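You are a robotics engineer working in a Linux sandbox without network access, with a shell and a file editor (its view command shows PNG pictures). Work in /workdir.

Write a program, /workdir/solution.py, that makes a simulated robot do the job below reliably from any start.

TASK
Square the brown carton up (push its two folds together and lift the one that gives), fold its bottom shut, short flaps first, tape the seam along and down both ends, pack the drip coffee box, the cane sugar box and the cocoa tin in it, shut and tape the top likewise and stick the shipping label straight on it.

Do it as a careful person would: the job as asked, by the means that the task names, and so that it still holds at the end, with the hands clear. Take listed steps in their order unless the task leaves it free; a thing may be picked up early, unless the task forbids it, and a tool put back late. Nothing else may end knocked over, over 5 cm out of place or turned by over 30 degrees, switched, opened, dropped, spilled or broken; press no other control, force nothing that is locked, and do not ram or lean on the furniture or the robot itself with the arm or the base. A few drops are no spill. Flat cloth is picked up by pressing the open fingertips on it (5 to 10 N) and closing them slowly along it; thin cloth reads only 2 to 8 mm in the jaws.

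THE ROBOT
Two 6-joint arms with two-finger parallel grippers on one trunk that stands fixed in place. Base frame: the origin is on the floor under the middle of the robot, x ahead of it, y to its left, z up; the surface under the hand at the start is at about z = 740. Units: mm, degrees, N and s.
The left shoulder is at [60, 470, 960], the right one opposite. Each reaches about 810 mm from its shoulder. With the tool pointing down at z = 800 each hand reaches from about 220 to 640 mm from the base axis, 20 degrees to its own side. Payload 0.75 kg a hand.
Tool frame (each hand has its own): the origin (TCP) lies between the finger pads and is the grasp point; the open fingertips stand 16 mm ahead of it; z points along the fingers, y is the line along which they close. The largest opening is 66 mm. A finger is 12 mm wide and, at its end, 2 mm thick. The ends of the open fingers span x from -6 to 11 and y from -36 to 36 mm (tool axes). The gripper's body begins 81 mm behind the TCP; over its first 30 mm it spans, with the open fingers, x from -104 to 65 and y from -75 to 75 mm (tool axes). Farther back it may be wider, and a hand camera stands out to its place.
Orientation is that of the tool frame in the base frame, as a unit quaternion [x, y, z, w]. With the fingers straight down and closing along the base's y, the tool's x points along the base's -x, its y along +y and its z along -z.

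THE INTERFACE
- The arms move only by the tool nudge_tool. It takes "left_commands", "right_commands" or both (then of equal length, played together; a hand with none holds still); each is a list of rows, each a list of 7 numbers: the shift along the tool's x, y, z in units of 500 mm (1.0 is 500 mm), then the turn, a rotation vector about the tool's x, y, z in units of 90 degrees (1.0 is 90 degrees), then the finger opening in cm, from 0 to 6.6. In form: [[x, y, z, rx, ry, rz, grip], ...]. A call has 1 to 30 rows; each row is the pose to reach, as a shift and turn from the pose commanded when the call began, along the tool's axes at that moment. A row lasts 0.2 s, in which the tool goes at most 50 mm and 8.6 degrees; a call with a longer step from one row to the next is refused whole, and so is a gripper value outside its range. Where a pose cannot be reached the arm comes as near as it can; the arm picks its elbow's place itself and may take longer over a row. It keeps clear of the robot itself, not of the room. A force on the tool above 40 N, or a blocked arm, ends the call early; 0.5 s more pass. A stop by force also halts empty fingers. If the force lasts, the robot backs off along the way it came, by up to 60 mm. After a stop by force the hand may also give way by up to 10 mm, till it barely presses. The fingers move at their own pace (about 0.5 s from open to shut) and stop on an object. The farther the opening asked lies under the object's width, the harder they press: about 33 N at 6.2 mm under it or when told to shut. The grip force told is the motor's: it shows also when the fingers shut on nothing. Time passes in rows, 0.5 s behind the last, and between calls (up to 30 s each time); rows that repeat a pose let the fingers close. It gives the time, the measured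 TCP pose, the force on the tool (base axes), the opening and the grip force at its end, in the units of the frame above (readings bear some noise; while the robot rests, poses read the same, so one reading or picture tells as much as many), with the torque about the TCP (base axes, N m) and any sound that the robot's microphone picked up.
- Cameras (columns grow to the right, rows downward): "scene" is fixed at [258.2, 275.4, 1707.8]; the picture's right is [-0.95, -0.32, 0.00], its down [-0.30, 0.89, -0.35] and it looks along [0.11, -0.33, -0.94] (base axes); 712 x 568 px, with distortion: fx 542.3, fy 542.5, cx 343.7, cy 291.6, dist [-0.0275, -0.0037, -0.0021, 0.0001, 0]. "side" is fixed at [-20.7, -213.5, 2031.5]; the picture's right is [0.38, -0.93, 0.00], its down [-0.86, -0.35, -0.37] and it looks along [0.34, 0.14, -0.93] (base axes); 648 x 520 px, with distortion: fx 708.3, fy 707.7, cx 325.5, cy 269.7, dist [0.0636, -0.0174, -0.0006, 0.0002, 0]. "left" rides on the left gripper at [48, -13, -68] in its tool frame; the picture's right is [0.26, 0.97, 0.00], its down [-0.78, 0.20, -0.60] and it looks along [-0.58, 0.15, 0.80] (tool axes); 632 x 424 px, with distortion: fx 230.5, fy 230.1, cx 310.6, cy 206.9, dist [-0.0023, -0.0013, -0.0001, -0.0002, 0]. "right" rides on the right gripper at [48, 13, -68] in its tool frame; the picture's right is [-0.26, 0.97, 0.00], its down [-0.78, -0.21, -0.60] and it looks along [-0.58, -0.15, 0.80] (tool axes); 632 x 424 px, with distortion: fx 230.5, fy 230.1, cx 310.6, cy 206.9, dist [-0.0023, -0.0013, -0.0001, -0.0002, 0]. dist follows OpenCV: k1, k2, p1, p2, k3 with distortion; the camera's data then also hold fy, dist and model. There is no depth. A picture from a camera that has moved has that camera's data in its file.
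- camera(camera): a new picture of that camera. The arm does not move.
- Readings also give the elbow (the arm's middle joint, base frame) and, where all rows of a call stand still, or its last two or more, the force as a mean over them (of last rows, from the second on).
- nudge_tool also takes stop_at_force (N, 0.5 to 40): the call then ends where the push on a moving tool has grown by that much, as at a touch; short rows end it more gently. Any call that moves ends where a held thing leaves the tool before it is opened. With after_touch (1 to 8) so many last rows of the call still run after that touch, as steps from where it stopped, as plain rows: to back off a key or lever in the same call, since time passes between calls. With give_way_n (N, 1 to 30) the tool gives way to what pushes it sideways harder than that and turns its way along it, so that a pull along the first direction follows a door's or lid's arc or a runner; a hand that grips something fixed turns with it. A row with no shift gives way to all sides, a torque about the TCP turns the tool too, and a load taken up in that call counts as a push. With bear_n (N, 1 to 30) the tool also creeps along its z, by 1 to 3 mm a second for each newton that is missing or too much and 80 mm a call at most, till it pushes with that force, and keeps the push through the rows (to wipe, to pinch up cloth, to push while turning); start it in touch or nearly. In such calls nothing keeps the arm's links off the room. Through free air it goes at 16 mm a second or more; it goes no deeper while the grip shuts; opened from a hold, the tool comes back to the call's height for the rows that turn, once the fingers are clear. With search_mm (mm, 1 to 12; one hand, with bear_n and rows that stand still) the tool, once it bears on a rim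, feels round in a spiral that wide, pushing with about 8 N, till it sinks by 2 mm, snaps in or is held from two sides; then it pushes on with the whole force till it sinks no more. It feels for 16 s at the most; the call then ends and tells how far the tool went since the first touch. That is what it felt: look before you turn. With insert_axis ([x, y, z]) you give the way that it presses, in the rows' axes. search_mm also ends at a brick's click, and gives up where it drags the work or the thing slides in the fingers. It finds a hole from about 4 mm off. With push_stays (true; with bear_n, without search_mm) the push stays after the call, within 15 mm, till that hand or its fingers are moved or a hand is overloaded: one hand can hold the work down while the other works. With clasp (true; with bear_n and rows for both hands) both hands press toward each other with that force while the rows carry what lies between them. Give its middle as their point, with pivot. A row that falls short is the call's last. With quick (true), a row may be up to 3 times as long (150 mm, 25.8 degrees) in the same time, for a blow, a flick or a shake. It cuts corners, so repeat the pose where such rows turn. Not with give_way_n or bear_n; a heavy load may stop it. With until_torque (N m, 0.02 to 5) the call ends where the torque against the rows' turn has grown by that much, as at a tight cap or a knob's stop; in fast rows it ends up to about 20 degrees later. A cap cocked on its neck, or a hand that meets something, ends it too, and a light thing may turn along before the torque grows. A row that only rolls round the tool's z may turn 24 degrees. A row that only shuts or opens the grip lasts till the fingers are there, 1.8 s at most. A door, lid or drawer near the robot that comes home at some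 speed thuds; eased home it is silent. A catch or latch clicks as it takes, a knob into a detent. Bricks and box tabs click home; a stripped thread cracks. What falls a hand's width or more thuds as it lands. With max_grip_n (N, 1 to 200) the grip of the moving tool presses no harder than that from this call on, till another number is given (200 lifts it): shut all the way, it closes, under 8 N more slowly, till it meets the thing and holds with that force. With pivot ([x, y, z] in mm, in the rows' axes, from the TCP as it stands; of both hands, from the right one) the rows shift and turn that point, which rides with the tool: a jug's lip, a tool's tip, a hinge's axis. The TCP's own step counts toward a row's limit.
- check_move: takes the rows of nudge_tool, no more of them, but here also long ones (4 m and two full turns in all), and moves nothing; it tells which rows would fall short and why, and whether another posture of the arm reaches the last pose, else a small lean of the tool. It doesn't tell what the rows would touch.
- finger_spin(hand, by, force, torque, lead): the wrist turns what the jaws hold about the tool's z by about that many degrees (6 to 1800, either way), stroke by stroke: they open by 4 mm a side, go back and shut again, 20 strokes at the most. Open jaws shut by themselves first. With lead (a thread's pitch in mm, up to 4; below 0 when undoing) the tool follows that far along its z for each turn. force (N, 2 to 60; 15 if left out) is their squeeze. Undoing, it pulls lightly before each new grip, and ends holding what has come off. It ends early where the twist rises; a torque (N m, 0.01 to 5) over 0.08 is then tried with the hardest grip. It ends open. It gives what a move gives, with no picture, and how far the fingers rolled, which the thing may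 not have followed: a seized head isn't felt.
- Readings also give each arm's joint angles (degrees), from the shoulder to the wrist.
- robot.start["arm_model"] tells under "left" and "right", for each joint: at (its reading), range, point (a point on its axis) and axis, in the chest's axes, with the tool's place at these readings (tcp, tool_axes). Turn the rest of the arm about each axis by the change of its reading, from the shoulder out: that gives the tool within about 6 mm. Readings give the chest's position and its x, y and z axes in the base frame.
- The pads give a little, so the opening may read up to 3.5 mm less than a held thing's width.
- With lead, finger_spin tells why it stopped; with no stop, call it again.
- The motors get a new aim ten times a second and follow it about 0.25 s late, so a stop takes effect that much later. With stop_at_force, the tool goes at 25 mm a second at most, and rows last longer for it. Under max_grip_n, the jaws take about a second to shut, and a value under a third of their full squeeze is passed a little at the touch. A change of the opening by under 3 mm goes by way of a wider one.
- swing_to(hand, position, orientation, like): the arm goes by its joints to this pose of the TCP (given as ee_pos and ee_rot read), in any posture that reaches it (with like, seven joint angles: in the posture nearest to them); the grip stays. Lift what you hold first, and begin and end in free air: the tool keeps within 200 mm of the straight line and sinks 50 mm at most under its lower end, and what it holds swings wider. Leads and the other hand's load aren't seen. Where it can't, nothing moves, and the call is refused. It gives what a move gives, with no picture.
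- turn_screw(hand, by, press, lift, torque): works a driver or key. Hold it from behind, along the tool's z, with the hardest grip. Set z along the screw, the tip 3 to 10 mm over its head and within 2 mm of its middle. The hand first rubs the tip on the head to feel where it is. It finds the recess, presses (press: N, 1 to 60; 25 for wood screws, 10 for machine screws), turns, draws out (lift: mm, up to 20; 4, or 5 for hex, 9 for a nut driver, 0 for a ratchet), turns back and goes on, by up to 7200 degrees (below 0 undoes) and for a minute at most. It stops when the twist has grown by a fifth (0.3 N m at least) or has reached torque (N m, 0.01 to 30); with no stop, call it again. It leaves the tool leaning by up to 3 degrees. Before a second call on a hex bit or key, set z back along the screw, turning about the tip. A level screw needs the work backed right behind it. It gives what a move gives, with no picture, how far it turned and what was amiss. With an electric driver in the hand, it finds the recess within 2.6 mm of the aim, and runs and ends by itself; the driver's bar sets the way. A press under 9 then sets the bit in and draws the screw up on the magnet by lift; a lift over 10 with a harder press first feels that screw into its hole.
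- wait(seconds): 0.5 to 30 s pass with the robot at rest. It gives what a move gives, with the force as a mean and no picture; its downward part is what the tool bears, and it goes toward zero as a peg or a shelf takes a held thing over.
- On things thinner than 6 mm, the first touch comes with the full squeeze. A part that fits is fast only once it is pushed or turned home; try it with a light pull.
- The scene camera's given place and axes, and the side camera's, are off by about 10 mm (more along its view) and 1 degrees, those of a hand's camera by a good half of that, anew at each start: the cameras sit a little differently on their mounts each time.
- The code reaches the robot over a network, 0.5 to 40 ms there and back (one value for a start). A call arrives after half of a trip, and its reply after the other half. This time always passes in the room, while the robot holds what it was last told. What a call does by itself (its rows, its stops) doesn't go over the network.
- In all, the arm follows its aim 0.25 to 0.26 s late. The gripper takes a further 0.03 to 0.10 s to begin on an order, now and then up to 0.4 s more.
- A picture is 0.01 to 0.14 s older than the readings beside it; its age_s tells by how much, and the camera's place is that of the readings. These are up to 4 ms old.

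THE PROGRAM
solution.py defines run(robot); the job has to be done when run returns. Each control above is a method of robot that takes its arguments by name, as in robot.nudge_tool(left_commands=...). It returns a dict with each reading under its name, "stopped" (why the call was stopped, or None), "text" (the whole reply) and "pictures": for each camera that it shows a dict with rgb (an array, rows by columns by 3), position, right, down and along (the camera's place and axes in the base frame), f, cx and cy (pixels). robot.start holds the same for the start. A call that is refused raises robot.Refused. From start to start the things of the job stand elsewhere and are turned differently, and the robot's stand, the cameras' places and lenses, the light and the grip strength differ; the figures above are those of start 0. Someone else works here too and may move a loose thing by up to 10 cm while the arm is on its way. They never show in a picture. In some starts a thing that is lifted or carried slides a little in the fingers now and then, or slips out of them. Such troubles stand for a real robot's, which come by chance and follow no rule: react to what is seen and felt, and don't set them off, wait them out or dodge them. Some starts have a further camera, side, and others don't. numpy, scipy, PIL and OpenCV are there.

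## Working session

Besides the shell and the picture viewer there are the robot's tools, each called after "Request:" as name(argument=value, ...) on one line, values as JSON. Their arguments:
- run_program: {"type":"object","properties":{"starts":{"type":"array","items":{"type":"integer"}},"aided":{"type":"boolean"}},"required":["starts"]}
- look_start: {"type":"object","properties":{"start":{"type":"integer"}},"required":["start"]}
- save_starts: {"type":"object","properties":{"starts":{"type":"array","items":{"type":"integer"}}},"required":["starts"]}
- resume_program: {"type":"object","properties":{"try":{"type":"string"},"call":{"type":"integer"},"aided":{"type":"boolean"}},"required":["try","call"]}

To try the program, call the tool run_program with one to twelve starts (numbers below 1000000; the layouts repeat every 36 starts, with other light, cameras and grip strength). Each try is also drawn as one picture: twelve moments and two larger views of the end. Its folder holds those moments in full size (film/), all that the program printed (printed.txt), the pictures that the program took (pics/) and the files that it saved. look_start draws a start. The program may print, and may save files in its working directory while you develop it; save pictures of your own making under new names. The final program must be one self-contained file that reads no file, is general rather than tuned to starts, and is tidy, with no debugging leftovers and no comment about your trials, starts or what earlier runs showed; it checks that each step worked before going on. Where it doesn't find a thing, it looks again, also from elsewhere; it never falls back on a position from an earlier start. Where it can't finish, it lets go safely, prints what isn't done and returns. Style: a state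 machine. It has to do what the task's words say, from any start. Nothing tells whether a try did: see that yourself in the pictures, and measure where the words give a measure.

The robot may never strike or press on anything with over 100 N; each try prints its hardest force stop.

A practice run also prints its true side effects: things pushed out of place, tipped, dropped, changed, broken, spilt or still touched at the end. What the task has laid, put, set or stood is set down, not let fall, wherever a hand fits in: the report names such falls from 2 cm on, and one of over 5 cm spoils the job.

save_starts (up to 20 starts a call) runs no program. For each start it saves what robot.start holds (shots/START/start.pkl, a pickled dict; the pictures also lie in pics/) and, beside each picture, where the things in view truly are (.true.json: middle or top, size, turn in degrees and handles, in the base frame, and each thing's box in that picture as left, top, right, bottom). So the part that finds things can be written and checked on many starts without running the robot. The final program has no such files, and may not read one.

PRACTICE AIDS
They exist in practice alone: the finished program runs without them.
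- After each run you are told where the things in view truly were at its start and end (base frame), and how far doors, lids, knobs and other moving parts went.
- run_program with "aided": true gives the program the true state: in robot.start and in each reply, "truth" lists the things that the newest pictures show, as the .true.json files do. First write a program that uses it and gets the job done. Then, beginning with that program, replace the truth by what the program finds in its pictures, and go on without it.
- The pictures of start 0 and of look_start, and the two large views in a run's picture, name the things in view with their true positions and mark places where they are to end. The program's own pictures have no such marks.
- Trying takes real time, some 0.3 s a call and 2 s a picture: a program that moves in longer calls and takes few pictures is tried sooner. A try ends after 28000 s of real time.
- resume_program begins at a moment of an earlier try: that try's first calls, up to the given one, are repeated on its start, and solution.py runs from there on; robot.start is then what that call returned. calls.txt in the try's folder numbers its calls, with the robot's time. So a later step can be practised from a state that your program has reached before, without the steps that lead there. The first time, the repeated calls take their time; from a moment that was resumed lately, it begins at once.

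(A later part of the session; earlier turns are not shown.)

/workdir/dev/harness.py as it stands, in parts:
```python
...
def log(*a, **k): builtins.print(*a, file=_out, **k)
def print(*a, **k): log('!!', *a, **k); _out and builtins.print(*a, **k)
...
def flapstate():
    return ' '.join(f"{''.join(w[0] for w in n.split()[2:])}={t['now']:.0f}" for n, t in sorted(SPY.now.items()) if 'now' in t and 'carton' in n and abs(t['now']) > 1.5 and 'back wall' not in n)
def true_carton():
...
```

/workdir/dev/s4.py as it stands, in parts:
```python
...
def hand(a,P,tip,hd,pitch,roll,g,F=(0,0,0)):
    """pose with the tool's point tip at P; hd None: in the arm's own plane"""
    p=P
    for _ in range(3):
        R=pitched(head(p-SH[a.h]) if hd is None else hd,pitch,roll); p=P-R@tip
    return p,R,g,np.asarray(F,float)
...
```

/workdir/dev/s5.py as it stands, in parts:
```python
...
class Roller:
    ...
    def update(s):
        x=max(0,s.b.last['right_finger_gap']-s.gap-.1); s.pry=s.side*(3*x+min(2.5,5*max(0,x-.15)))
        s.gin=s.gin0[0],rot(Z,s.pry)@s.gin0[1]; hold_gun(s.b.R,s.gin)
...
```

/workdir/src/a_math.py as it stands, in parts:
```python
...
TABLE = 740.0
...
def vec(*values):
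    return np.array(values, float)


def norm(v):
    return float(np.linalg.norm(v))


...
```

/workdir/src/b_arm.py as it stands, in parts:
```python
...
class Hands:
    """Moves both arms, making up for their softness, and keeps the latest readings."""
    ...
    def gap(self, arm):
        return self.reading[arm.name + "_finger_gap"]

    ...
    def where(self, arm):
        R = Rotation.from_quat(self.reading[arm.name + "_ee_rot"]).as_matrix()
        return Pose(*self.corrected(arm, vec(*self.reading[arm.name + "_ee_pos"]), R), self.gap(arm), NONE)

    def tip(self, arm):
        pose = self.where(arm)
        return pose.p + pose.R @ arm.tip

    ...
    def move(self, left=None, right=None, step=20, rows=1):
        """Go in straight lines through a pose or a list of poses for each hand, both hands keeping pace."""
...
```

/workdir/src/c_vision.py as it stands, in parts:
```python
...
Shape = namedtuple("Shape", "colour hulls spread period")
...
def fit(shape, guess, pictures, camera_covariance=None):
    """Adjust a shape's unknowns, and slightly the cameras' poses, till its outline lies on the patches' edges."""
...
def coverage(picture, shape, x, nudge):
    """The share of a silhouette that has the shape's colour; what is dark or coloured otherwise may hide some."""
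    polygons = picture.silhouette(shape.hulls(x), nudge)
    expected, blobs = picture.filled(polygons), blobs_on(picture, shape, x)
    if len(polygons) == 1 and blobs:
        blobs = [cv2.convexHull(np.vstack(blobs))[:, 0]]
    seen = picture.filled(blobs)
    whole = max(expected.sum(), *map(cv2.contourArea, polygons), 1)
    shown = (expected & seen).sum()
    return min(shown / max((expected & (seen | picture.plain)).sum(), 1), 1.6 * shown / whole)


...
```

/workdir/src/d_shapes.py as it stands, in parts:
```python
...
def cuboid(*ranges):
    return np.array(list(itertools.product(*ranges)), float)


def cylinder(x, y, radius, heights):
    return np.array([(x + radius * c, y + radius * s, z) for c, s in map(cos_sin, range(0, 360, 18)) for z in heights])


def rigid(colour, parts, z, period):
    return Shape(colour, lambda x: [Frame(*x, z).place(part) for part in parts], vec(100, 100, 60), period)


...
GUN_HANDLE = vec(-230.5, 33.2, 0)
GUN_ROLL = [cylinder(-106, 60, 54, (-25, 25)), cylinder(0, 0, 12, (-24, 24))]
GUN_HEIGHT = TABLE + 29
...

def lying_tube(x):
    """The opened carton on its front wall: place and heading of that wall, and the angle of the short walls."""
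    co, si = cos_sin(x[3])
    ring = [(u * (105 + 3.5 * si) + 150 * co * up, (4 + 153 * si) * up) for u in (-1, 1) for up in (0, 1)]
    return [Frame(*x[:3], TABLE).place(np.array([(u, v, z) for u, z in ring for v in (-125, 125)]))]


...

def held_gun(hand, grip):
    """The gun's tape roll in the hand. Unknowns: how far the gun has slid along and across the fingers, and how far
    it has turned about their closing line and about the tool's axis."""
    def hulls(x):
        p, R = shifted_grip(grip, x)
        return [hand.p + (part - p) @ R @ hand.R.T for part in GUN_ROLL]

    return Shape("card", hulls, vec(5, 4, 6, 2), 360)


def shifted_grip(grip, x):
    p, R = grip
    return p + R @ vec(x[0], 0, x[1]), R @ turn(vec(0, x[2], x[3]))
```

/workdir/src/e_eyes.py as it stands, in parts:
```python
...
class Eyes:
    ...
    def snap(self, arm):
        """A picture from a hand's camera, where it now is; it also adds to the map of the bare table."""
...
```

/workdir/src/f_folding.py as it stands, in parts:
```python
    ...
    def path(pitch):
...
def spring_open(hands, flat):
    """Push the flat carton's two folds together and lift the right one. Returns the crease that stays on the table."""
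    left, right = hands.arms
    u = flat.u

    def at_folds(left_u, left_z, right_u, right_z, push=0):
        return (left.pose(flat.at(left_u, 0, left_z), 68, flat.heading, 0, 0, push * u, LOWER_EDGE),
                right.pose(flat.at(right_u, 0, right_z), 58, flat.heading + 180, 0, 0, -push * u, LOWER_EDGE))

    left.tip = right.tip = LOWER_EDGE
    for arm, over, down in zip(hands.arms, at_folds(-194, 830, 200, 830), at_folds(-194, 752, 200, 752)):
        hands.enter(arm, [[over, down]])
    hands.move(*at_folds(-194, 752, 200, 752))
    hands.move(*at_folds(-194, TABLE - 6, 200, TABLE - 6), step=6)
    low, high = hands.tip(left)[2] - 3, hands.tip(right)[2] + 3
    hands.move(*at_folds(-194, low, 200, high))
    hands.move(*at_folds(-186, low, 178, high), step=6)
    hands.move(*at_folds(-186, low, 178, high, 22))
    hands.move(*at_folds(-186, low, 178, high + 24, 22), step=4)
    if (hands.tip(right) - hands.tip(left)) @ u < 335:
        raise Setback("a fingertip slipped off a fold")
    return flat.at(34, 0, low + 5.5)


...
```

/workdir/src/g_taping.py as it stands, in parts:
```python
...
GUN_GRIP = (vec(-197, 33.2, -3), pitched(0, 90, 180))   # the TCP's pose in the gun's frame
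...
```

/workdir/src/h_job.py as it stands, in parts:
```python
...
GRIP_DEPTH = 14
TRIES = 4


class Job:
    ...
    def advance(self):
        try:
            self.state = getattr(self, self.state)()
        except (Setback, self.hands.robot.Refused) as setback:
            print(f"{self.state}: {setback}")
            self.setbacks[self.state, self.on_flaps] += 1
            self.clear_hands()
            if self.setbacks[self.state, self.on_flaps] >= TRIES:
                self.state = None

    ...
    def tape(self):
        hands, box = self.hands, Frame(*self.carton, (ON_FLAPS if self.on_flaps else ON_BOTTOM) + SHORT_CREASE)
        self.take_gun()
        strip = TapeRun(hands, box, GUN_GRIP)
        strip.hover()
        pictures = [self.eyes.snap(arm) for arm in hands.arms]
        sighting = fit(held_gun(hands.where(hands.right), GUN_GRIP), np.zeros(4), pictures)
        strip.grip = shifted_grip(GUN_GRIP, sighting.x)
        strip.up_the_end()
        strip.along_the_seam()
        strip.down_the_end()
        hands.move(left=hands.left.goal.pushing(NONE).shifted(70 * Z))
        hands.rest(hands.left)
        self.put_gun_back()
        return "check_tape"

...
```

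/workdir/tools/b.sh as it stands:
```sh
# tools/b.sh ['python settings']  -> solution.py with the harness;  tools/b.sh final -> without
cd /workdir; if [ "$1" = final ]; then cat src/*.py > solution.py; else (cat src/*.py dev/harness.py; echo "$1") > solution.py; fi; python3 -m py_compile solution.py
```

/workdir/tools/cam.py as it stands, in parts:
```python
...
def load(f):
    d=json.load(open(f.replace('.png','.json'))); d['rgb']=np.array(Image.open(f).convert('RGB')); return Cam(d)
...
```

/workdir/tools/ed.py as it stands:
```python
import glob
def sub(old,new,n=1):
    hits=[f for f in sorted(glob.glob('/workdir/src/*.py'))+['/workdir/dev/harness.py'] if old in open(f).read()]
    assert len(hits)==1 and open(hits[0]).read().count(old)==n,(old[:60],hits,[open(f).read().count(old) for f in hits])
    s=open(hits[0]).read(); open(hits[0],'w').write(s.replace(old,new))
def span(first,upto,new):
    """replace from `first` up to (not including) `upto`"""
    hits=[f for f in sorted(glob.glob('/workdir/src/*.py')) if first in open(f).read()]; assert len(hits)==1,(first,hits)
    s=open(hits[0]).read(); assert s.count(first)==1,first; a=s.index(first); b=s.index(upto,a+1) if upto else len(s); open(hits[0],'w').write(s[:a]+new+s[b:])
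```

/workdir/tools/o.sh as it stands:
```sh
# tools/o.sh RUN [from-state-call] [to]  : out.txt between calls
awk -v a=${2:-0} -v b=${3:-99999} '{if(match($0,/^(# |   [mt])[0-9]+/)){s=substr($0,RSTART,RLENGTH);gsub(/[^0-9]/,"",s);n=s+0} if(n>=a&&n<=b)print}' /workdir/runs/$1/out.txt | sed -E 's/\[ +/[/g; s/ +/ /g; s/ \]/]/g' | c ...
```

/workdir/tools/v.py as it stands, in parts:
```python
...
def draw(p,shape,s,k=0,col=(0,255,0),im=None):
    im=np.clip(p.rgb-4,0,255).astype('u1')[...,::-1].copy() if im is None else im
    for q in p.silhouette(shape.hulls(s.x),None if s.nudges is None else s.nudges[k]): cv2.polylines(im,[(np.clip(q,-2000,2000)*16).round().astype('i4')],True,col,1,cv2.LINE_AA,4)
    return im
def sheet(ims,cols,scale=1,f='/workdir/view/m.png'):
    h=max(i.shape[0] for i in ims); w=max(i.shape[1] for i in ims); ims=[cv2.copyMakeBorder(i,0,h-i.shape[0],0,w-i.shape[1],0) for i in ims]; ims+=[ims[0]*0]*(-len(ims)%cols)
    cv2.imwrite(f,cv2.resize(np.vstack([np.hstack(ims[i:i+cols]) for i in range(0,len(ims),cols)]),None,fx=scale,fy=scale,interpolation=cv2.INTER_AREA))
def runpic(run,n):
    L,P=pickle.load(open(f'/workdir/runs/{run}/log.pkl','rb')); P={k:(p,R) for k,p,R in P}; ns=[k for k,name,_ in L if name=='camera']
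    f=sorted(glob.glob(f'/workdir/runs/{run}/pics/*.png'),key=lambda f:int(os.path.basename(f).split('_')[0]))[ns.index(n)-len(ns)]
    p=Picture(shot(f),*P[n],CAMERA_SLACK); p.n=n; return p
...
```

View /workdir/view/m.png

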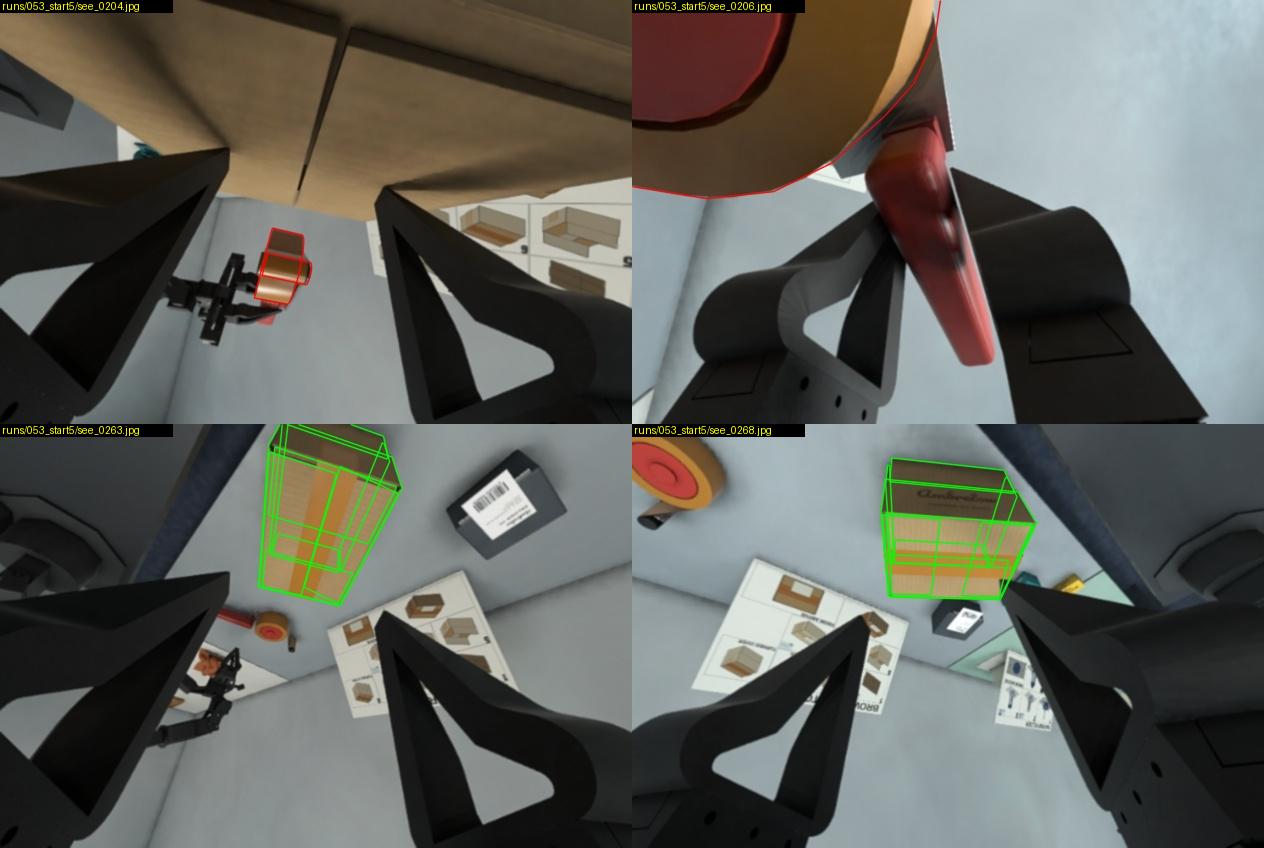

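```bash
cd /workdir; cat >> tools/v.py <<'E'
def runhands(run,n):
    """Hands with the calibration and the readings of call n"""
    L=pickle.load(open(f'/workdir/runs/{run}/log.pkl','rb'))[0]; r={}
    for k,_,x in L:
        if k<=n: r.update(x)
    h=Hands(type('R',(),dict(start=r))); f=sorted(glob.glob(f'/workdir/runs/{run}/state_*.pkl'),key=os.path.getmtime)[-1]
    for a,b in zip(h.arms,pickle.load(open(f,'rb'))[0][2]['hands'][1]): a.zero,a.mount=b[2]['zero'],b[2]['mount']
    return h
E
sed -i 's/\[a-e\]_/[a-g]_/' tools/v.py
cat > /tmp/a.py <<'E'
exec(open('/workdir/tools/v.py').read())
run='053_start5'; h=runhands(run,206); p=runpic(run,206); p.slack=vec(.3,.3,.3,.1,.1,.1); hand=h.where(h.right); ims=[]
for parts in ([cuboid((-64.5,64.5),(-10.3,10.3),(-14,14))+GUN_HANDLE],[cuboid((-64.5,64.5),(-10.3,10.3),(-14,14))+GUN_HANDLE,cylinder(-106,60,37,(25.3,))]):
    def hulls(x):
        q,R=shifted_grip(GUN_GRIP,x); return [hand.p+(part-q)@R@hand.R.T for part in parts]
    S=Shape('red',hulls,vec(8,5,8,3),360)
    for g in (np.zeros(4),vec(6,0,0,0),vec(0,3,6,0),vec(-6,-3,-6,0)): r=fit(S,g,[p]); print(r.x,r.quality)
    ims.append(draw(p,S,r))
sheet(ims,2)
for run,ns in(('053_start120',(104,105)),('053_start5',(107,108,109))):
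    for k,name,r in pickle.load(open(f'runs/{run}/log.pkl','rb'))[0]:
        if k in ns: print(k,r['right_joint angles'],r['right_contact_force'],r['right_ft_torque'])
E
python3 /tmp/a.py; grep -h -B2 -A1 "was blocked" runs/011_start48/out.txt runs/021_start84/out.txt runs/039_start120/out.txt | cut -c1-200 | head -20
```

```text
[-7.4  4.2  3.8  0.8] 0.6666666666666666
[-7.4  4.2  3.8  0.8] 0.6666666666666666
[-7.4  4.3  3.8  0.8] 0.6666666666666666
[-7.5  4.2  3.8  0.8] 0.6693548387096774
[-0.3  3.2  2.7  0.1] 0.06193945802308234
[-0.3  3.2  2.7  0.1] 0.06198652517755742
[-0.3  3.2  2.7  0.1] 0.06193034978037597
[-0.3  3.2  2.7  0.1] 0.06192805941432866
104 [13.7, 29.6, 0.0, 121.1, 55.1, 36.4, -132.2] [-2.9, -8.6, 2.2] [-0.04, -0.01, 0.08]
105 [13.7, 29.7, 0.0, 120.6, 54.6, 36.4, -131.4] [-1.5, -1.7, 0.2] [-0.01, -0.05, -0.02]
107 [11.4, 26.8, 0.0, 127.4, 64.2, 34.2, -132.5] [-3.8, -10.6, 3.8] [-0.02, 0.02, 0.04]
108 [11.5, 26.9, 0.0, 127.3, 64.2, 34.0, -132.4] [-5.1, -33.3, 6.2] [-0.37, 0.09, 0.12]
109 [11.9, 22.0, 0.0, 127.3, 59.3, 35.9, -126.2] [3.4, -27.0, 0.6] [-0.34, -0.16, -0.1]
[17] 80 r [ 454.6 -209.4  888.7] e[ 21.6 -35.6  -2.6] F[ -4 -20   1] <> [442 -44 749] -87.0 3 lw=65 rw=65
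[18] 92 r [ 467.  -192.8  889.4] e[ 34.  -50.3  -4. ] F[ -4 -24   1] <> [453 -33 747] -87.0 3 lw=67 rw=67
STOP 19 stopped in row 3 (right hand): the arm was blocked (hand on something outside); the commanded pose is now the 
[19] 104 r [ 471.  -191.8  886.8] e[-0.5  0.1 -0. ] F[4 1 0] <> [456 -30 746] -86.0 2 lw=67 rw=67
STOP 20 stopped in row 11 (right hand): the arm was blocked (hand on something outside); the commanded pose is now the
[20] 116 r [ 487.  -169.3  879.1] e[-0.5 -0.7 -0.3] F[4 0 0] <> [478  -6 742] -87.0 0 lw=69 rw=69
STOP 21 stopped in row 12 (right hand): the arm was blocked (hand on something outside); the commanded pose is now the
[21] 128 r [ 497.6 -142.5  879.2] e[-0.  -0.1  1. ] F[2 1 1] <> [499  23 742] -91.0 0 lw=68 rw=68
--
[61] 22 l [445.4 -13.2 976.2] e[18.2 13.   6.3] F[12  3  2] r [330.6 -93.3 970.9] e[-1.2 -0.8  1. ] F[-11 -12   5] <> [323 -96 866] -55.0 90 bbf=10 btf=4 fbf=14 ftf=-2 lbf=90 lw=89 rbf=77 rw=89
[62] 45 l [461.9  -0.8 961. ] e[50.3 36.2  2.3] F[18  6  3] r [346.3 -80.8 968.6] e[-1.   0.9  9.9] F[-13 -13  13] <> [333 -87 866] -55.0 91 bbf=6 btf=13 fbf=19 ftf=-7 lbf=90 lw=88 rbf=77 rw=88
STOP 63 stopped in row 3 (left hand): the arm was blocked; the commanded pose is now the measured one
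[63] 68 l [468.3   6.9 962. ] e[-0.4  0.3 -0.1] F[-3  4 -1] r [349.  -75.7 969.7] e[-0.6 -0.1 -0.1] F[0 1 3] <> [338 -81 866] -55.0 90 bbf=3 btf=1 fbf=18 ftf=-2 lbf=90 lw=88 rbf=78 rw=88
STOP 64 stopped in row 7 (left hand): the arm was blocked (hand on something outside); the commanded pose is now the m
[64] 90 l [486.8  28.3 953. ] e[-0.2  0.1  1. ] F[-4  3  0] r [364.6 -71.4 941.6] e[-0.6 -0.5 -0.1] F[ 1  2 -2] <> [367 -75 867] -50.0 90 bbf=5 btf=5 fbf=9 ftf=-4 lbf=90 lw=88 rbf=78 rw=88
--
147 down true 84 12 v 43 psi 14 est 84 22 want 120 -50 28 -5 1 M -2.73 pry -26.0
148 down true 80 13 v 42 psi 14 est 76 54 want 120 -56 28 -5 1 M -3.56 pry -42.5
STOP 150 stopped in row 3 (right hand): the arm was blocked; the commanded pose is now the measured one
151 cut true 82 12 v 45 psi 18 est 76 44 want 120 -56 32 -3 0 M -0.94 pry -35.4
```

View /workdir/view/m.png

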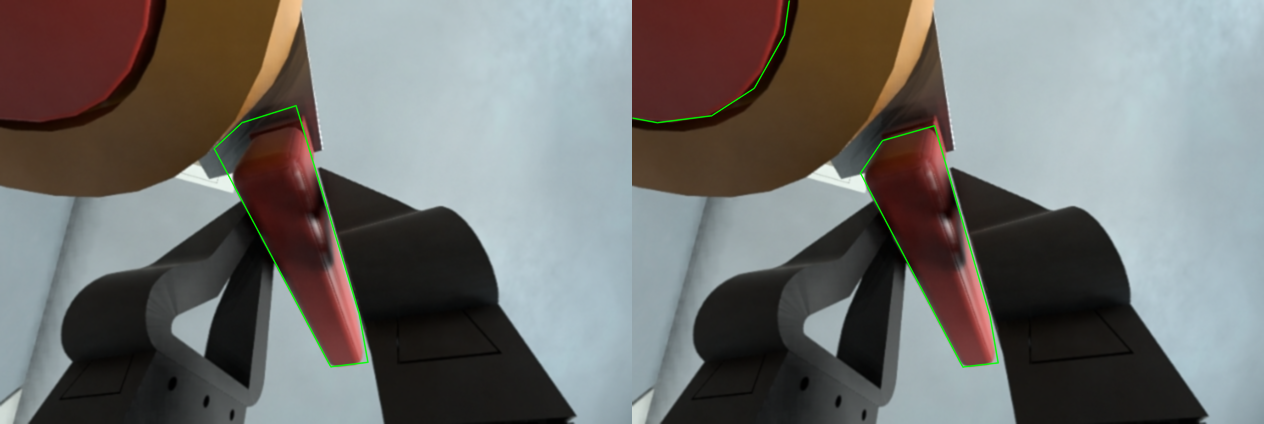

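```bash
cd /workdir; python3 - <<'E'
exec(open('/workdir/tools/ed.py').read())
sub("whole = max(expected.sum(), *map(cv2.contourArea, polygons), 1)","whole = max(expected.sum(), cv2.contourArea(polygons[0]), 1)")
span("GUN_ROLL = ","def lying_tube","""GUN_RED = [cuboid((-64.5, 64.5), (-10.3, 10.3), (-14, 14)) + GUN_HANDLE, cylinder(-106, 60, 38, (25.3,))]
GUN_HEIGHT = TABLE + 29
LYING_GUN = rigid("red", [part - GUN_HANDLE for part in GUN_RED], GUN_HEIGHT, 360)


""")
span("def held_gun","def shifted_grip",'''def held_gun(hand, grip):
    """The gun's handle and hub in the hand. Unknowns: how far the gun has slid along and across the fingers, and how
    far it has turned about their closing line and about the tool's axis."""
    def hulls(x):
        p, R = shifted_grip(grip, x)
        return [hand.p + (part - p) @ R @ hand.R.T for part in GUN_RED]

    return Shape("red", hulls, vec(8, 4, 6, 2), 360)


''')
sub("""        pictures = [self.eyes.snap(arm) for arm in hands.arms]
        sighting = fit(held_gun(hands.where(hands.right), GUN_GRIP), np.zeros(4), pictures)
""","""        picture = self.eyes.snap(hands.right)
        picture.slack = picture.slack / 4
        sighting = fit(held_gun(hands.where(hands.right), GUN_GRIP), np.zeros(4), [picture])
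""")
sub("""    hands.move(*at_folds(-186, low, 178, high), step=6)
    hands.move(*at_folds(-186, low, 178, high, 22))
    hands.move(*at_folds(-186, low, 178, high + 24, 22), step=4)
""","""    hands.move(*at_folds(-186, low, 180, high), step=6)
    near, far = ((hands.tip(arm) - flat.origin) @ u for arm in hands.arms)
    hands.move(*at_folds(near, low, far, high, 21))
    hands.move(*at_folds(near, low, far - 4, high + 24, 21), step=4)
""")
sub("TRIES = 4\n","TRIES, SETBACKS = 4, 4\n")
sub("self.on_flaps] >= TRIES","self.on_flaps] >= SETBACKS")
sub("""g{s.gap(a):.0f}\"""","""g{s.gap(a):.0f}" + (f" D{d:.0f}" if (d := norm(a.order.p - s.reading[a.name+'_ee_pos'])) > 45 else '')""")
sub("""if 'now' in t and 'carton' in n and abs(t['now']) > 1.5 and 'back wall' not in n)""","""if 'now' in t and 'carton' in n and abs(t['now']) > 2.5 and abs(t['now'] - 90) > 1.5 and 'back wall' not in n and 'right wall' not in n)""")
E
tools/b.sh "SETBACKS=1"
```

```text
(no output)
```

Request:
run_program(starts=[120,5,22,1,2,3], aided=true)

```text
start 120: the program ran to its end; ended at 465 s after 297 calls; force stops 0; side effects: none; picture: runs/054_start120/film.png
truly, at the start (base frame, mm): brown carton middle [433.0, -47.0, 742.0], turned -90.0 degrees; drip coffee box middle [317.0, 152.0, 761.0], turned -160.0 degrees; brown carton inside top [388.0, -47.0, 818.0], turned -90.0 degrees; cane sugar box middle [403.0, 263.0, 755.0], turned -139.0 degrees; cocoa tin middle [599.0, 94.0, 760.0], turned 92.0 degrees; shipping label middle [531.0, 258.0, 815.0], turned -90.0 degrees; brown carton front bottom flap middle [344.0, -47.0, 742.0], turned to 0.0 degrees (shut 90.0, open 0.0); brown carton left bottom flap middle [348.0, -17.0, 748.0], turned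 to 0.0 degrees (shut 90.0, open 0.0); brown carton back bottom flap middle [344.0, -197.0, 751.0], turned to 0.0 degrees (shut 90.0, open 0.0); brown carton left wall middle [433.0, -17.0, 748.0], turned to 2.0 degrees (shut 90.0, open 0.0); brown carton back wall middle [433.0, -197.0, 751.0], turned to 178.0 degrees (shut 90.0, open 0.0); brown carton left top flap middle [518.0, -17.0, 748.0], turned to 0.0 degrees (shut 90.0, open 0.0); brown carton front top flap middle [522.0, -47.0, 742.0], turned to 0.0 degrees (shut 90.0, open 0.0); brown carton back top flap middle [522.0, -197.0, 751.0], turned to 0.0 degrees (shut 90.0, open 0.0); label feeder middle [564.0, 258.0, 777.0], turned -90.0 degrees
truly, at the end (base frame, mm): brown carton middle [447.0, 24.0, 792.0], turned -56.0 degrees; drip coffee box middle [326.0, 412.0, 761.0], turned 91.0 degrees; brown carton inside top [383.0, -19.0, 748.0], turned -56.0 degrees; cane sugar box middle [403.0, 263.0, 755.0], turned -139.0 degrees; cocoa tin middle [427.0, 414.0, 760.0], turned 38.0 degrees; shipping label middle [531.0, 258.0, 815.0], turned -90.0 degrees
truly, parts that move: brown carton front bottom flap turns from 90 (shut) to 0 (open) degrees: 0 at the start, 0 to 90.3 on the way, 90.2 at the end; brown carton left bottom flap turns from 90 (shut) to 0 (open) degrees: 0 at the start, 0 to 121.8 on the way, 89.9 at the end; brown carton back bottom flap turns from 90 (shut) to 0 (open) degrees: 0 at the start, -1.4 to 90.3 on the way, 90.1 at the end; brown carton left wall turns from 90 (shut) to 0 (open) degrees: 2 at the start, 2 to 135 on the way, 89.8 at the end; brown carton back wall turns from 90 (shut) to 0 (open) degrees: 178 at the start, 45 to 178 on the way, 90.2 at the end; brown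 carton left top flap turns from 90 (shut) to 0 (open) degrees: 0 at the start, 0 to 0 on the way, 0 at the end; brown carton front top flap turns from 90 (shut) to 0 (open) degrees: 0 at the start, -0.7 to 1.8 on the way, -0.1 at the end; brown carton back top flap turns from 90 (shut) to 0 (open) degrees: 0 at the start, -0.4 to 1.4 on the way, 1 at the end
splay: it found no way there; nothing moved
Not done: packing the drip coffee box, packing the cane sugar box, packing the cocoa tin, shutting the top, taping the top, the label

start 5: the program ran to its end; ended at 468 s after 293 calls; force stops 0; side effects: none; picture: runs/054_start5/film.png
truly, at the start (base frame, mm): brown carton middle [369.0, -114.0, 742.0], turned -99.0 degrees; drip coffee box middle [415.0, 275.0, 761.0], turned 12.0 degrees; brown carton inside top [325.0, -106.0, 818.0], turned -99.0 degrees; cane sugar box middle [421.0, 144.0, 755.0], turned 179.0 degrees; cocoa tin middle [583.0, -57.0, 760.0], turned -129.0 degrees; shipping label middle [559.0, 182.0, 815.0], turned -78.0 degrees; brown carton left wall middle [374.0, -84.0, 748.0], turned to 2.0 degrees (shut 90.0, open 0.0); brown carton left bottom flap middle [290.0, -70.0, 748.0], turned to 0.0 degrees (shut 90.0, open 0.0); brown carton front bottom flap middle [281.0, -99.0, 742.0], turned to 0.0 degrees (shut 90.0, open 0.0); brown carton back wall middle [345.0, -262.0, 751.0], turned to 178.0 degrees (shut 90.0, open 0.0); brown carton back bottom flap middle [257.0, -247.0, 751.0], turned to 0.0 degrees (shut 90.0, open 0.0); brown carton left top flap middle [457.0, -98.0, 748.0], turned to 0.0 degrees (shut 90.0, open 0.0); label feeder middle [592.0, 188.0, 777.0], turned -78.0 degrees; brown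 carton front top flap middle [456.0, -128.0, 742.0], turned to 0.0 degrees (shut 90.0, open 0.0); brown carton back top flap middle [432.0, -276.0, 751.0], turned to 0.0 degrees (shut 90.0, open 0.0)
truly, at the end (base frame, mm): brown carton middle [365.0, -63.0, 896.0], turned -51.0 degrees; drip coffee box middle [415.0, 275.0, 761.0], turned 12.0 degrees; brown carton inside top [399.0, -36.0, 819.0], turned -51.0 degrees; cane sugar box middle [343.0, 389.0, 755.0], turned -180.0 degrees; cocoa tin middle [487.0, 392.0, 760.0], turned -171.0 degrees; shipping label middle [559.0, 182.0, 815.0], turned -78.0 degrees
truly, parts that move: brown carton left wall turns from 90 (shut) to 0 (open) degrees: 2 at the start, 2 to 135 on the way, 88.9 at the end; brown carton left bottom flap turns from 90 (shut) to 0 (open) degrees: 0 at the start, 0 to 114.6 on the way, 89.9 at the end; brown carton front bottom flap turns from 90 (shut) to 0 (open) degrees: 0 at the start, 0 to 90.3 on the way, 90.2 at the end; brown carton back wall turns from 90 (shut) to 0 (open) degrees: 178 at the start, 45 to 178 on the way, 91.1 at the end; brown carton back bottom flap turns from 90 (shut) to 0 (open) degrees: 0 at the start, -1.4 to 90.3 on the way, 90.2 at the end; brown carton left top flap turns from 90 (shut) to 0 (open) degrees: 0 at the start, 0 to 0 on the way, -0 at the end; brown carton front top flap turns from 90 (shut) to 0 (open) degrees: 0 at the start, -0.9 to 8.9 on the way, 6.2 at the end; brown carton back top flap turns from 90 (shut) to 0 (open) degrees: 0 at the start, -16.8 to 1.3 on the way, -1.8 at the end
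turn_over: stopped in row 12 (right hand): the arm was blocked (hand on something outside); the commanded pose is now the measured one
Not done: packing the drip coffee box, packing the cane sugar box, packing the cocoa tin, shutting the top, taping the top, the label

start 22: the program ran to its end; ended at 107 s after 78 calls; force stops 0; side effects: cocoa tin was let fall 4 cm into its place; picture: runs/054_start22/film.png
truly, at the start (base frame, mm): brown carton middle [495.0, -105.0, 742.0], turned -92.0 degrees; drip coffee box middle [413.0, 121.0, 761.0], turned -94.0 degrees; brown carton inside top [450.0, -104.0, 818.0], turned -92.0 degrees; cane sugar box middle [408.0, 286.0, 755.0], turned 96.0 degrees; cocoa tin middle [523.0, 109.0, 760.0], turned -174.0 degrees; shipping label middle [597.0, 265.0, 815.0], turned -121.0 degrees; brown carton left bottom flap middle [411.0, -73.0, 748.0], turned to 0.0 degrees (shut 90.0, open 0.0); brown carton front bottom flap middle [406.0, -103.0, 742.0], turned to 0.0 degrees (shut 90.0, open 0.0); brown carton back bottom flap middle [402.0, -253.0, 751.0], turned to 0.0 degrees (shut 90.0, open 0.0); brown carton left wall middle [495.0, -75.0, 748.0], turned to 2.0 degrees (shut 90.0, open 0.0); brown carton back wall middle [491.0, -255.0, 751.0], turned to 178.0 degrees (shut 90.0, open 0.0); brown carton left top flap middle [580.0, -77.0, 748.0], turned to 0.0 degrees (shut 90.0, open 0.0); brown carton front top flap middle [583.0, -108.0, 742.0], turned to 0.0 degrees (shut 90.0, open 0.0); brown carton back top flap middle [579.0, -257.0, 751.0], turned to 0.0 degrees (shut 90.0, open 0.0); label feeder middle [625.0, 248.0, 777.0], turned -121.0 degrees
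truly, at the end (base frame, mm): brown carton middle [495.0, -105.0, 742.0], turned -92.0 degrees; drip coffee box middle [522.0, 384.0, 761.0], turned 1.0 degrees; brown carton inside top [450.0, -104.0, 818.0], turned -92.0 degrees; cane sugar box middle [408.0, 286.0, 755.0], turned 96.0 degrees; cocoa tin middle [534.0, 96.0, 760.0], turned -174.0 degrees; shipping label middle [597.0, 265.0, 815.0], turned -121.0 degrees
truly, parts that move: brown carton left bottom flap turns from 90 (shut) to 0 (open) degrees: 0 at the start, 0 to 0 on the way, 0 at the end; brown carton front bottom flap turns from 90 (shut) to 0 (open) degrees: 0 at the start, 0 to 0 on the way, 0 at the end; brown carton back bottom flap turns from 90 (shut) to 0 (open) degrees: 0 at the start, 0 to 0 on the way, 0 at the end; brown carton left wall turns from 90 (shut) to 0 (open) degrees: 2 at the start, 2 to 2 on the way, 2 at the end; brown carton back wall turns from 90 (shut) to 0 (open) degrees: 178 at the start, 178 to 178 on the way, 178 at the end; brown carton left top flap turns from 90 (shut) to 0 (open) degrees: 0 at the start, 0 to 0 on the way, 0 at the end; brown carton front top flap turns from 90 (shut) to 0 (open) degrees: 0 at the start, 0 to 0 on the way, 0 at the end; brown carton back top flap turns from 90 (shut) to 0 (open) degrees: 0 at the start, 0 to 0 on the way, 0 at the end
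clear_table: stopped in row 9 (left hand): the held thing left the tool; the commanded pose is now the measured one
Not done: squaring the carton, shutting the bottom, taping the bottom, packing the drip coffee box, packing the cane sugar box, packing the cocoa tin, shutting the top, taping the top, the label

start 1: the program ran to its end; ended at 258 s after 174 calls; force stops 0; side effects: none; picture: runs/054_start1/film.png
truly, at the start (base frame, mm): brown carton middle [383.0, -119.0, 742.0], turned -92.0 degrees; drip coffee box middle [377.0, 73.0, 761.0], turned -2.0 degrees; brown carton inside top [338.0, -117.0, 818.0], turned -92.0 degrees; cane sugar box middle [350.0, 178.0, 755.0], turned 51.0 degrees; cocoa tin middle [530.0, 62.0, 760.0], turned -170.0 degrees; shipping label middle [468.0, 226.0, 815.0], turned -78.0 degrees; brown carton left wall middle [383.0, -89.0, 748.0], turned to 2.0 degrees (shut 90.0, open 0.0); brown carton back wall middle [378.0, -269.0, 751.0], turned to 178.0 degrees (shut 90.0, open 0.0); brown carton left top flap middle [468.0, -91.0, 748.0], turned to 0.0 degrees (shut 90.0, open 0.0); brown carton front top flap middle [471.0, -121.0, 742.0], turned to 0.0 degrees (shut 90.0, open 0.0); brown carton left bottom flap middle [299.0, -86.0, 748.0], turned to 0.0 degrees (shut 90.0, open 0.0); brown carton front bottom flap middle [294.0, -116.0, 742.0], turned to 0.0 degrees (shut 90.0, open 0.0); brown carton back top flap middle [467.0, -271.0, 751.0], turned to 0.0 degrees (shut 90.0, open 0.0); brown carton back bottom flap middle [289.0, -266.0, 751.0], turned to 0.0 degrees (shut 90.0, open 0.0); label feeder middle [500.0, 233.0, 777.0], turned -78.0 degrees; leaflet middle [777.0, -174.0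, 873.0], turned -97.0 degrees
truly, at the end (base frame, mm): brown carton middle [315.0, -106.0, 866.0], turned -58.0 degrees; drip coffee box middle [569.0, 364.0, 761.0], turned -46.0 degrees; brown carton inside top [380.0, -65.0, 911.0], turned -58.0 degrees; cane sugar box middle [351.0, 347.0, 755.0], turned -180.0 degrees; cocoa tin middle [454.0, 341.0, 760.0], turned 141.0 degrees; shipping label middle [468.0, 226.0, 815.0], turned -78.0 degrees; brown carton right bottom flap middle [437.0, -156.0, 951.0], turned to -0.0 degrees (shut 90.0, open 0.0); brown carton front bottom flap middle [315.0, -106.0, 955.0], turned to 0.2 degrees (shut 90.0, open 0.0)
truly, parts that move: brown carton left wall turns from 90 (shut) to 0 (open) degrees: 2 at the start, 2 to 135 on the way, 89.7 at the end; brown carton back wall turns from 90 (shut) to 0 (open) degrees: 178 at the start, 45 to 178 on the way, 90.3 at the end; brown carton left top flap turns from 90 (shut) to 0 (open) degrees: 0 at the start, 0 to 0 on the way, 0 at the end; brown carton front top flap turns from 90 (shut) to 0 (open) degrees: 0 at the start, -0.6 to 0.1 on the way, -0.6 at the end; brown carton left bottom flap turns from 90 (shut) to 0 (open) degrees: 0 at the start, 0 to 0 on the way, 0 at the end; brown carton front bottom flap turns from 90 (shut) to 0 (open) degrees: 0 at the start, 0 to 0.2 on the way, 0.2 at the end; brown carton back top flap turns from 90 (shut) to 0 (open) degrees: 0 at the start, 0 to 0.8 on the way, 0.8 at the end; brown carton back bottom flap turns from 90 (shut) to 0 (open) degrees: 0 at the start, 0 to 0 on the way, 0 at the end
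shut: stopped (left hand): the arm was blocked; the commanded pose is now the measured one
Not done: shutting the bottom, taping the bottom, packing the drip coffee box, packing the cane sugar box, packing the cocoa tin, shutting the top, taping the top, the label

start 2: the program ran to its end; ended at 252 s after 180 calls; force stops 0; side effects: none; picture: runs/054_start2/film.png
truly, at the start (base frame, mm): brown carton middle [352.0, -162.0, 742.0], turned -93.0 degrees; drip coffee box middle [336.0, 79.0, 761.0], turned -176.0 degrees; brown carton inside top [308.0, -160.0, 818.0], turned -93.0 degrees; cane sugar box middle [337.0, 180.0, 755.0], turned -135.0 degrees; cocoa tin middle [437.0, 17.0, 760.0], turned 91.0 degrees; shipping label middle [542.0, 52.0, 815.0], turned -88.0 degrees; brown carton back top flap middle [434.0, -316.0, 751.0], turned to 0.0 degrees (shut 90.0, open 0.0); brown carton back wall middle [345.0, -312.0, 751.0], turned to 178.0 degrees (shut 90.0, open 0.0); brown carton front top flap middle [441.0, -166.0, 742.0], turned to 0.0 degrees (shut 90.0, open 0.0); brown carton left top flap middle [438.0, -136.0, 748.0], turned to 0.0 degrees (shut 90.0, open 0.0); brown carton left wall middle [354.0, -132.0, 748.0], turned to 2.0 degrees (shut 90.0, open 0.0); brown carton back bottom flap middle [257.0, -308.0, 751.0], turned to 0.0 degrees (shut 90.0, open 0.0); brown carton front bottom flap middle [263.0, -158.0, 742.0], turned to 0.0 degrees (shut 90.0, open 0.0); brown carton left bottom flap middle [269.0, -128.0, 748.0], turned to 0.0 degrees (shut 90.0, open 0.0); label feeder middle [575.0, 53.0, 777.0], turned -88.0 degrees; leaflet middle [717.0, -243.0, 873.0], turned -95.0 degrees
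truly, at the end (base frame, mm): brown carton middle [390.0, -55.0, 779.0], turned -84.0 degrees; drip coffee box middle [542.0, 297.0, 761.0], turned -179.0 degrees; brown carton inside top [325.0, -63.0, 838.0], turned -84.0 degrees; cane sugar box middle [383.0, 295.0, 755.0], turned 1.0 degrees; cocoa tin middle [524.0, 216.0, 760.0], turned 51.0 degrees; shipping label middle [542.0, 52.0, 815.0], turned -88.0 degrees; brown carton right top flap middle [459.0, -156.0, 878.0], turned to -0.0 degrees (shut 90.0, open 0.0)
truly, parts that move: brown carton back top flap turns from 90 (shut) to 0 (open) degrees: 0 at the start, 0 to 0 on the way, 0 at the end; brown carton back wall turns from 90 (shut) to 0 (open) degrees: 178 at the start, 45 to 178 on the way, 90.4 at the end; brown carton front top flap turns from 90 (shut) to 0 (open) degrees: 0 at the start, 0 to 1.4 on the way, 1.4 at the end; brown carton left top flap turns from 90 (shut) to 0 (open) degrees: 0 at the start, 0 to 0 on the way, 0 at the end; brown carton left wall turns from 90 (shut) to 0 (open) degrees: 2 at the start, 2 to 135 on the way, 89.6 at the end; brown carton back bottom flap turns from 90 (shut) to 0 (open) degrees: 0 at the start, 0 to 0 on the way, 0 at the end; brown carton front bottom flap turns from 90 (shut) to 0 (open) degrees: 0 at the start, 0 to 1.9 on the way, 1.9 at the end; brown carton left bottom flap turns from 90 (shut) to 0 (open) degrees: 0 at the start, 0 to 0 on the way, 0 at the end
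stand_up: the opened carton was not found
Not done: squaring the carton, shutting the bottom, taping the bottom, packing the drip coffee box, packing the cane sugar box, packing the cocoa tin, shutting the top, taping the top, the label

start 3: the program ran to its end; ended at 463 s after 297 calls; force stops 0; side effects: none; picture: runs/054_start3/film.png
truly, at the start (base frame, mm): brown carton middle [441.0, -58.0, 742.0], turned -90.0 degrees; drip coffee box middle [526.0, 113.0, 761.0], turned -25.0 degrees; brown carton inside top [397.0, -58.0, 818.0], turned -90.0 degrees; cane sugar box middle [487.0, 302.0, 755.0], turned 104.0 degrees; cocoa tin middle [353.0, 168.0, 760.0], turned -48.0 degrees; shipping label middle [609.0, 292.0, 815.0], turned -106.0 degrees; brown carton left bottom flap middle [357.0, -28.0, 748.0], turned to 0.0 degrees (shut 90.0, open 0.0); brown carton front bottom flap middle [353.0, -58.0, 742.0], turned to 0.0 degrees (shut 90.0, open 0.0); brown carton left wall middle [441.0, -28.0, 748.0], turned to 2.0 degrees (shut 90.0, open 0.0); brown carton back bottom flap middle [352.0, -208.0, 751.0], turned to 0.0 degrees (shut 90.0, open 0.0); brown carton left top flap middle [526.0, -28.0, 748.0], turned to 0.0 degrees (shut 90.0, open 0.0); brown carton back wall middle [441.0, -208.0, 751.0], turned to 178.0 degrees (shut 90.0, open 0.0); brown carton front top flap middle [530.0, -59.0, 742.0], turned to 0.0 degrees (shut 90.0, open 0.0); brown carton back top flap middle [530.0, -208.0, 751.0], turned to 0.0 degrees (shut 90.0, open 0.0); label feeder middle [640.0, 282.0, 777.0], turned -106.0 degrees; scrap tray middle [473.0, 605.0, 754.0], turned -90.0 degrees
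truly, at the end (base frame, mm): brown carton middle [439.0, 20.0, 793.0], turned -56.0 degrees; drip coffee box middle [364.0, 305.0, 761.0], turned 0.0 degrees; brown carton inside top [376.0, -23.0, 748.0], turned -56.0 degrees; cane sugar box middle [487.0, 302.0, 755.0], turned 104.0 degrees; cocoa tin middle [323.0, 402.0, 760.0], turned -92.0 degrees; shipping label middle [609.0, 292.0, 815.0], turned -106.0 degrees
truly, parts that move: brown carton left bottom flap turns from 90 (shut) to 0 (open) degrees: 0 at the start, 0 to 117.9 on the way, 89.7 at the end; brown carton front bottom flap turns from 90 (shut) to 0 (open) degrees: 0 at the start, 0 to 90.3 on the way, 89.9 at the end; brown carton left wall turns from 90 (shut) to 0 (open) degrees: 2 at the start, 2 to 135 on the way, 90.4 at the end; brown carton back bottom flap turns from 90 (shut) to 0 (open) degrees: 0 at the start, -1.5 to 90.3 on the way, 90 at the end; brown carton left top flap turns from 90 (shut) to 0 (open) degrees: 0 at the start, 0 to 0 on the way, 0 at the end; brown carton back wall turns from 90 (shut) to 0 (open) degrees: 178 at the start, 45 to 178 on the way, 89.6 at the end; brown carton front top flap turns from 90 (shut) to 0 (open) degrees: 0 at the start, -1.7 to 1.2 on the way, -1.2 at the end; brown carton back top flap turns from 90 (shut) to 0 (open) degrees: 0 at the start, -1.1 to 1.6 on the way, 1.3 at the end
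splay: it found no way there; nothing moved
Not done: packing the drip coffee box, packing the cane sugar box, packing the cocoa tin, shutting the top, taping the top, the label
```

```bash
cd /workdir; export W=130; tools/o.sh 054_start120 272 | tail -32; echo; tools/o.sh 054_start5 268 | tail -22; echo; tools/o.sh 054_start22 66 | tail -14;  echo; tools/o.sh 054_start1 150 | tail -12; echo; tools/o.sh 054_start2 135 | grep -v " m"| tail -14; grep -h "end t" runs/054*/out.txt
```

```text
 m272 l [291 55 866] e[-1 0 0] F[-6 9 4] g66 r [430 -121 869] e[5 -5 3] F[8 -2 -2] g66 
 m273 l [292 54 866] e[0 0 0] F[-12 19 4] g66 r [429 -121 870] e[4 -5 3] F[16 -16 -1] g66 D64 
 m274 l [326 77 921] e[3 1 0] F[-4 13 0] g66 r [417 -119 924] e[2 0 3] F[2 -16 2] g66 D50 
 m275 l [325 80 921] e[-1 0 0] F[-9 17 -3] g66 r [420 -117 925] e[3 0 3] F[13 -13 -6] g66 D48 
 m276 l [329 81 923] e[1 -1 2] F[-10 16 1] g66 r [423 -117 922] e[4 -3 0] F[2 -15 1] g66 D53 
 m277 l [314 75 799] e[0 0 5] F[-12 16 4] g66 r [440 -109 794] e[5 -5 0] F[4 -16 2] g66 D63 
 m278 l [314 75 795] e[-1 0 2] F[-2 3 4] g66 r [441 -109 794] e[6 -4 0] F[-5 -4 1] g66 
 m279 l [301 97 793] e[0 2 0] F[2 -2 -5] g66 r [453 -127 796] e[4 -2 2] F[-4 -2 3] g66 
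 m280 l [295 104 994] e[0 0 1] F[0 0 -2] g66 r [456 -132 1001] e[1 2 7] F[0 -1 -2] g66 
# 280 splay t=446 real=660
 find [284, 288] card q 0.84 [377.7 -15.7 -56.6 0.2 -0.2 -0.4 0.7 -0.7] 0.9s
 = carton [377.7 -15.7 -56.4] flaps [0 0 1 -1] err [-5.6 3.6] -0.6 z 792 
 enter 288 left room 14 option [0] [51 27 73 0 52 0]
 enter 289 right room 14 option [0] [47 21 83 28 66 -73]
 REFUSED 291 it found no way there; nothing moved
 REFUSED 293 it found no way there; nothing moved
 REFUSED 295 it found no way there; nothing moved
!! splay: it found no way there; nothing moved
!! Not done: packing the drip coffee box, packing the cane sugar box, packing the cocoa tin, shutting the top, taping the top, the
# 297 end t=465 real=691

 m268 l [275 54 1150] e[-1 -1 1] F[2 -3 2] g66 ftf=7
 m273 r [260 -185 1150] e[1 0 0] F[-1 -3 -1] g66 btf=-4 ftf=7
 find [270, 275] card q 0.98 [356.5 -77.2 -27.1 -0.5 90. 90. 85.1 118.3 -0.5 -1.5 4.6 -6.] 0.3s
 = carton [356.5 -77.2 -27.3] flaps [90 90 85 118] err [1.1 3.5] -0.4 z 866 btf=-4 ftf=7
# 275 turn_over t=434 real=638
 enter 275 left room 3 option [0] [78 11 124 49 -25 -165]
 enter 278 right room -8 option [0] [18 47 60 60 95 -164]
 m282 l [234 -13 866] e[0 1 0] F[0 -1 1] g66 r [479 -141 869] e[0 0 2] F[2 1 1] g66 btf=-4 ftf=7
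 m283 l [256 -29 866] e[-5 -1 0] F[-4 6 4] g66 r [458 -129 872] e[5 -2 6] F[10 0 -3] g66 btf=-4 ftf=7
 m284 l [256 -30 866] e[-5 -2 -1] F[-16 13 2] g66 D52 r [457 -129 872] e[5 -2 6] F[19 -9 -1] g66 D62 btf=-4 ftf=7
 SHORT 285 right arm can: row 4 (row 4: joint 6 at its end (1 is at the shoulder); short by 9.0 mm and 3.0 degrees)
 m285 l [280 16 887] e[-41 -40 -34] F[-11 6 -8] g66 D67 r [446 -136 898] e[34 4 -23] F[18 -9 0] g66 D77 btf=-3 ftf=6
 STOP 286 in row 12 (right hand): the arm was blocked (hand on something outside); the commanded pose 
 m286 l [299 26 919] e[0 1 0] F[-1 0 1] g66 r [451 -145 887] e[-1 0 0] F[6 2 0] g65 btf=-3 ftf=6
!! turn_over: stopped in row 12 (right hand): the arm was blocked (hand on something outside); the commanded pose is now the measu
 m287 l [299 26 920] e[-1 0 1] F[0 0 2] g66 r [450 -145 887] e[-1 0 -1] F[3 1 -2] g65 btf=-3 ftf=6
 m288 l [281 51 919] e[1 3 -6] F[2 -3 -3] g66 r [466 -169 900] e[-1 -1 0] F[-8 -1 0] g66 ftf=6
 m289 l [280 50 1011] e[0 2 -4] F[0 0 -3] g66 r [467 -169 992] e[0 -2 2] F[0 1 -2] g66 ftf=6
!! Not done: packing the drip coffee box, packing the cane sugar box, packing the cocoa tin, shutting the top, taping the top, the
# 293 end t=468 real=692

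 = drip coffee box [518.3 395.2] err [-3.7 11.2] -1
# 68 clear_table t=90 real=132
 enter 68 left room 14 option [0] [37 38 65 0 60 0]
 m70 l [519 112 807] e[-3 -4 1] F[-6 6 0] g66 
 find [72] red q 0.98 [522.7 118. 0.8] 0.1s
 = cocoa tin [522.7 118.] err [-0.3 9.] -0
 m73 l [523 117 791] e[0 -1 1] F[1 -1 2] g66 
 m74 l [522 118 766] e[0 0 0] F[1 -2 2] g66 
 m75 l [522 118 765] e[0 0 -1] F[2 -2 6] g53 
 STOP 76 in row 9 (left hand): the held thing left the tool; the commanded pose is now the measured o
 m76 l [499 152 875] e[-1 0 0] F[-4 3 -1] g0 
!! clear_table: stopped in row 9 (left hand): the held thing left the tool; the commanded pose is now the measured one
!! Not done: squaring the carton, shutting the bottom, taping the bottom, packing the drip coffee box, packing the cane sugar box,
# 78 end t=107 real=152

 m157 l [320 35 867] e[2 1 1] F[-2 3 2] g66 r [443 -150 865] e[4 -5 0] F[1 -1 2] g66 
 m158 l [306 56 865] e[3 1 -1] F[1 -2 -5] g66 r [455 -167 867] e[2 -1 2] F[-6 -1 2] g66 
 m159 l [300 65 1066] e[2 1 0] F[-1 -1 -4] g66 r [457 -172 1067] e[-1 1 2] F[0 0 -3] g66 
# 159 shut t=235 real=285
 find [163, 167] card q 0.80 [374.7 -60.2 -57.3 -0.6 -0.2 -0.3 -0.1 -0.2 -0.8 -0.3 -1.2 -0.4] 1.6s
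 = carton [374.7 -60.2 -57.6] flaps [0 0 0 0] err [-5.2 5.1] -0.2 z 866 
 enter 167 left room -6 option [1] [60 -9 126 0 1 180]
 enter 169 right room 13 option [0] [14 25 79 61 89 -105]
 STOP 171 (left hand): the arm was blocked; the commanded pose is now the measured one
!! shut: stopped (left hand): the arm was blocked; the commanded pose is now the measured one
!! Not done: shutting the bottom, taping the bottom, packing the drip coffee box, packing the cane sugar box, packing the cocoa ti
# 174 end t=258 real=309

 find [136, 141] card q 0.44 [340.6 -64. -84.6 95.5] 0.6s
 find [144, 148] card q 0.11 [336.8 -83.6 -148.5 75.7] 0.4s
 find [152, 156] card q 0.41 [366.9 -60. 5.4 82.] 0.5s
 find [159, 162] card q 0.42 [346.2 -61.9 -84.2 93.5] 0.5s
 find [165, 168] card q 0.44 [346.7 -62.1 -84.7 89.6] 0.7s
 find [172, 176] card q 0.23 [371.7 -71.1 -92.8 106.1] 0.5s
!! stand_up: the opened carton was not found
!! Not done: squaring the carton, shutting the bottom, taping the bottom, packing the drip coffee box, packing the cane sugar box,
# 180 end t=252 real=317
# 174 end t=258 real=309
# 297 end t=465 real=691
# 180 end t=252 real=317
# 78 end t=107 real=152
# 297 end t=463 real=688
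# 293 end t=468 real=692
```

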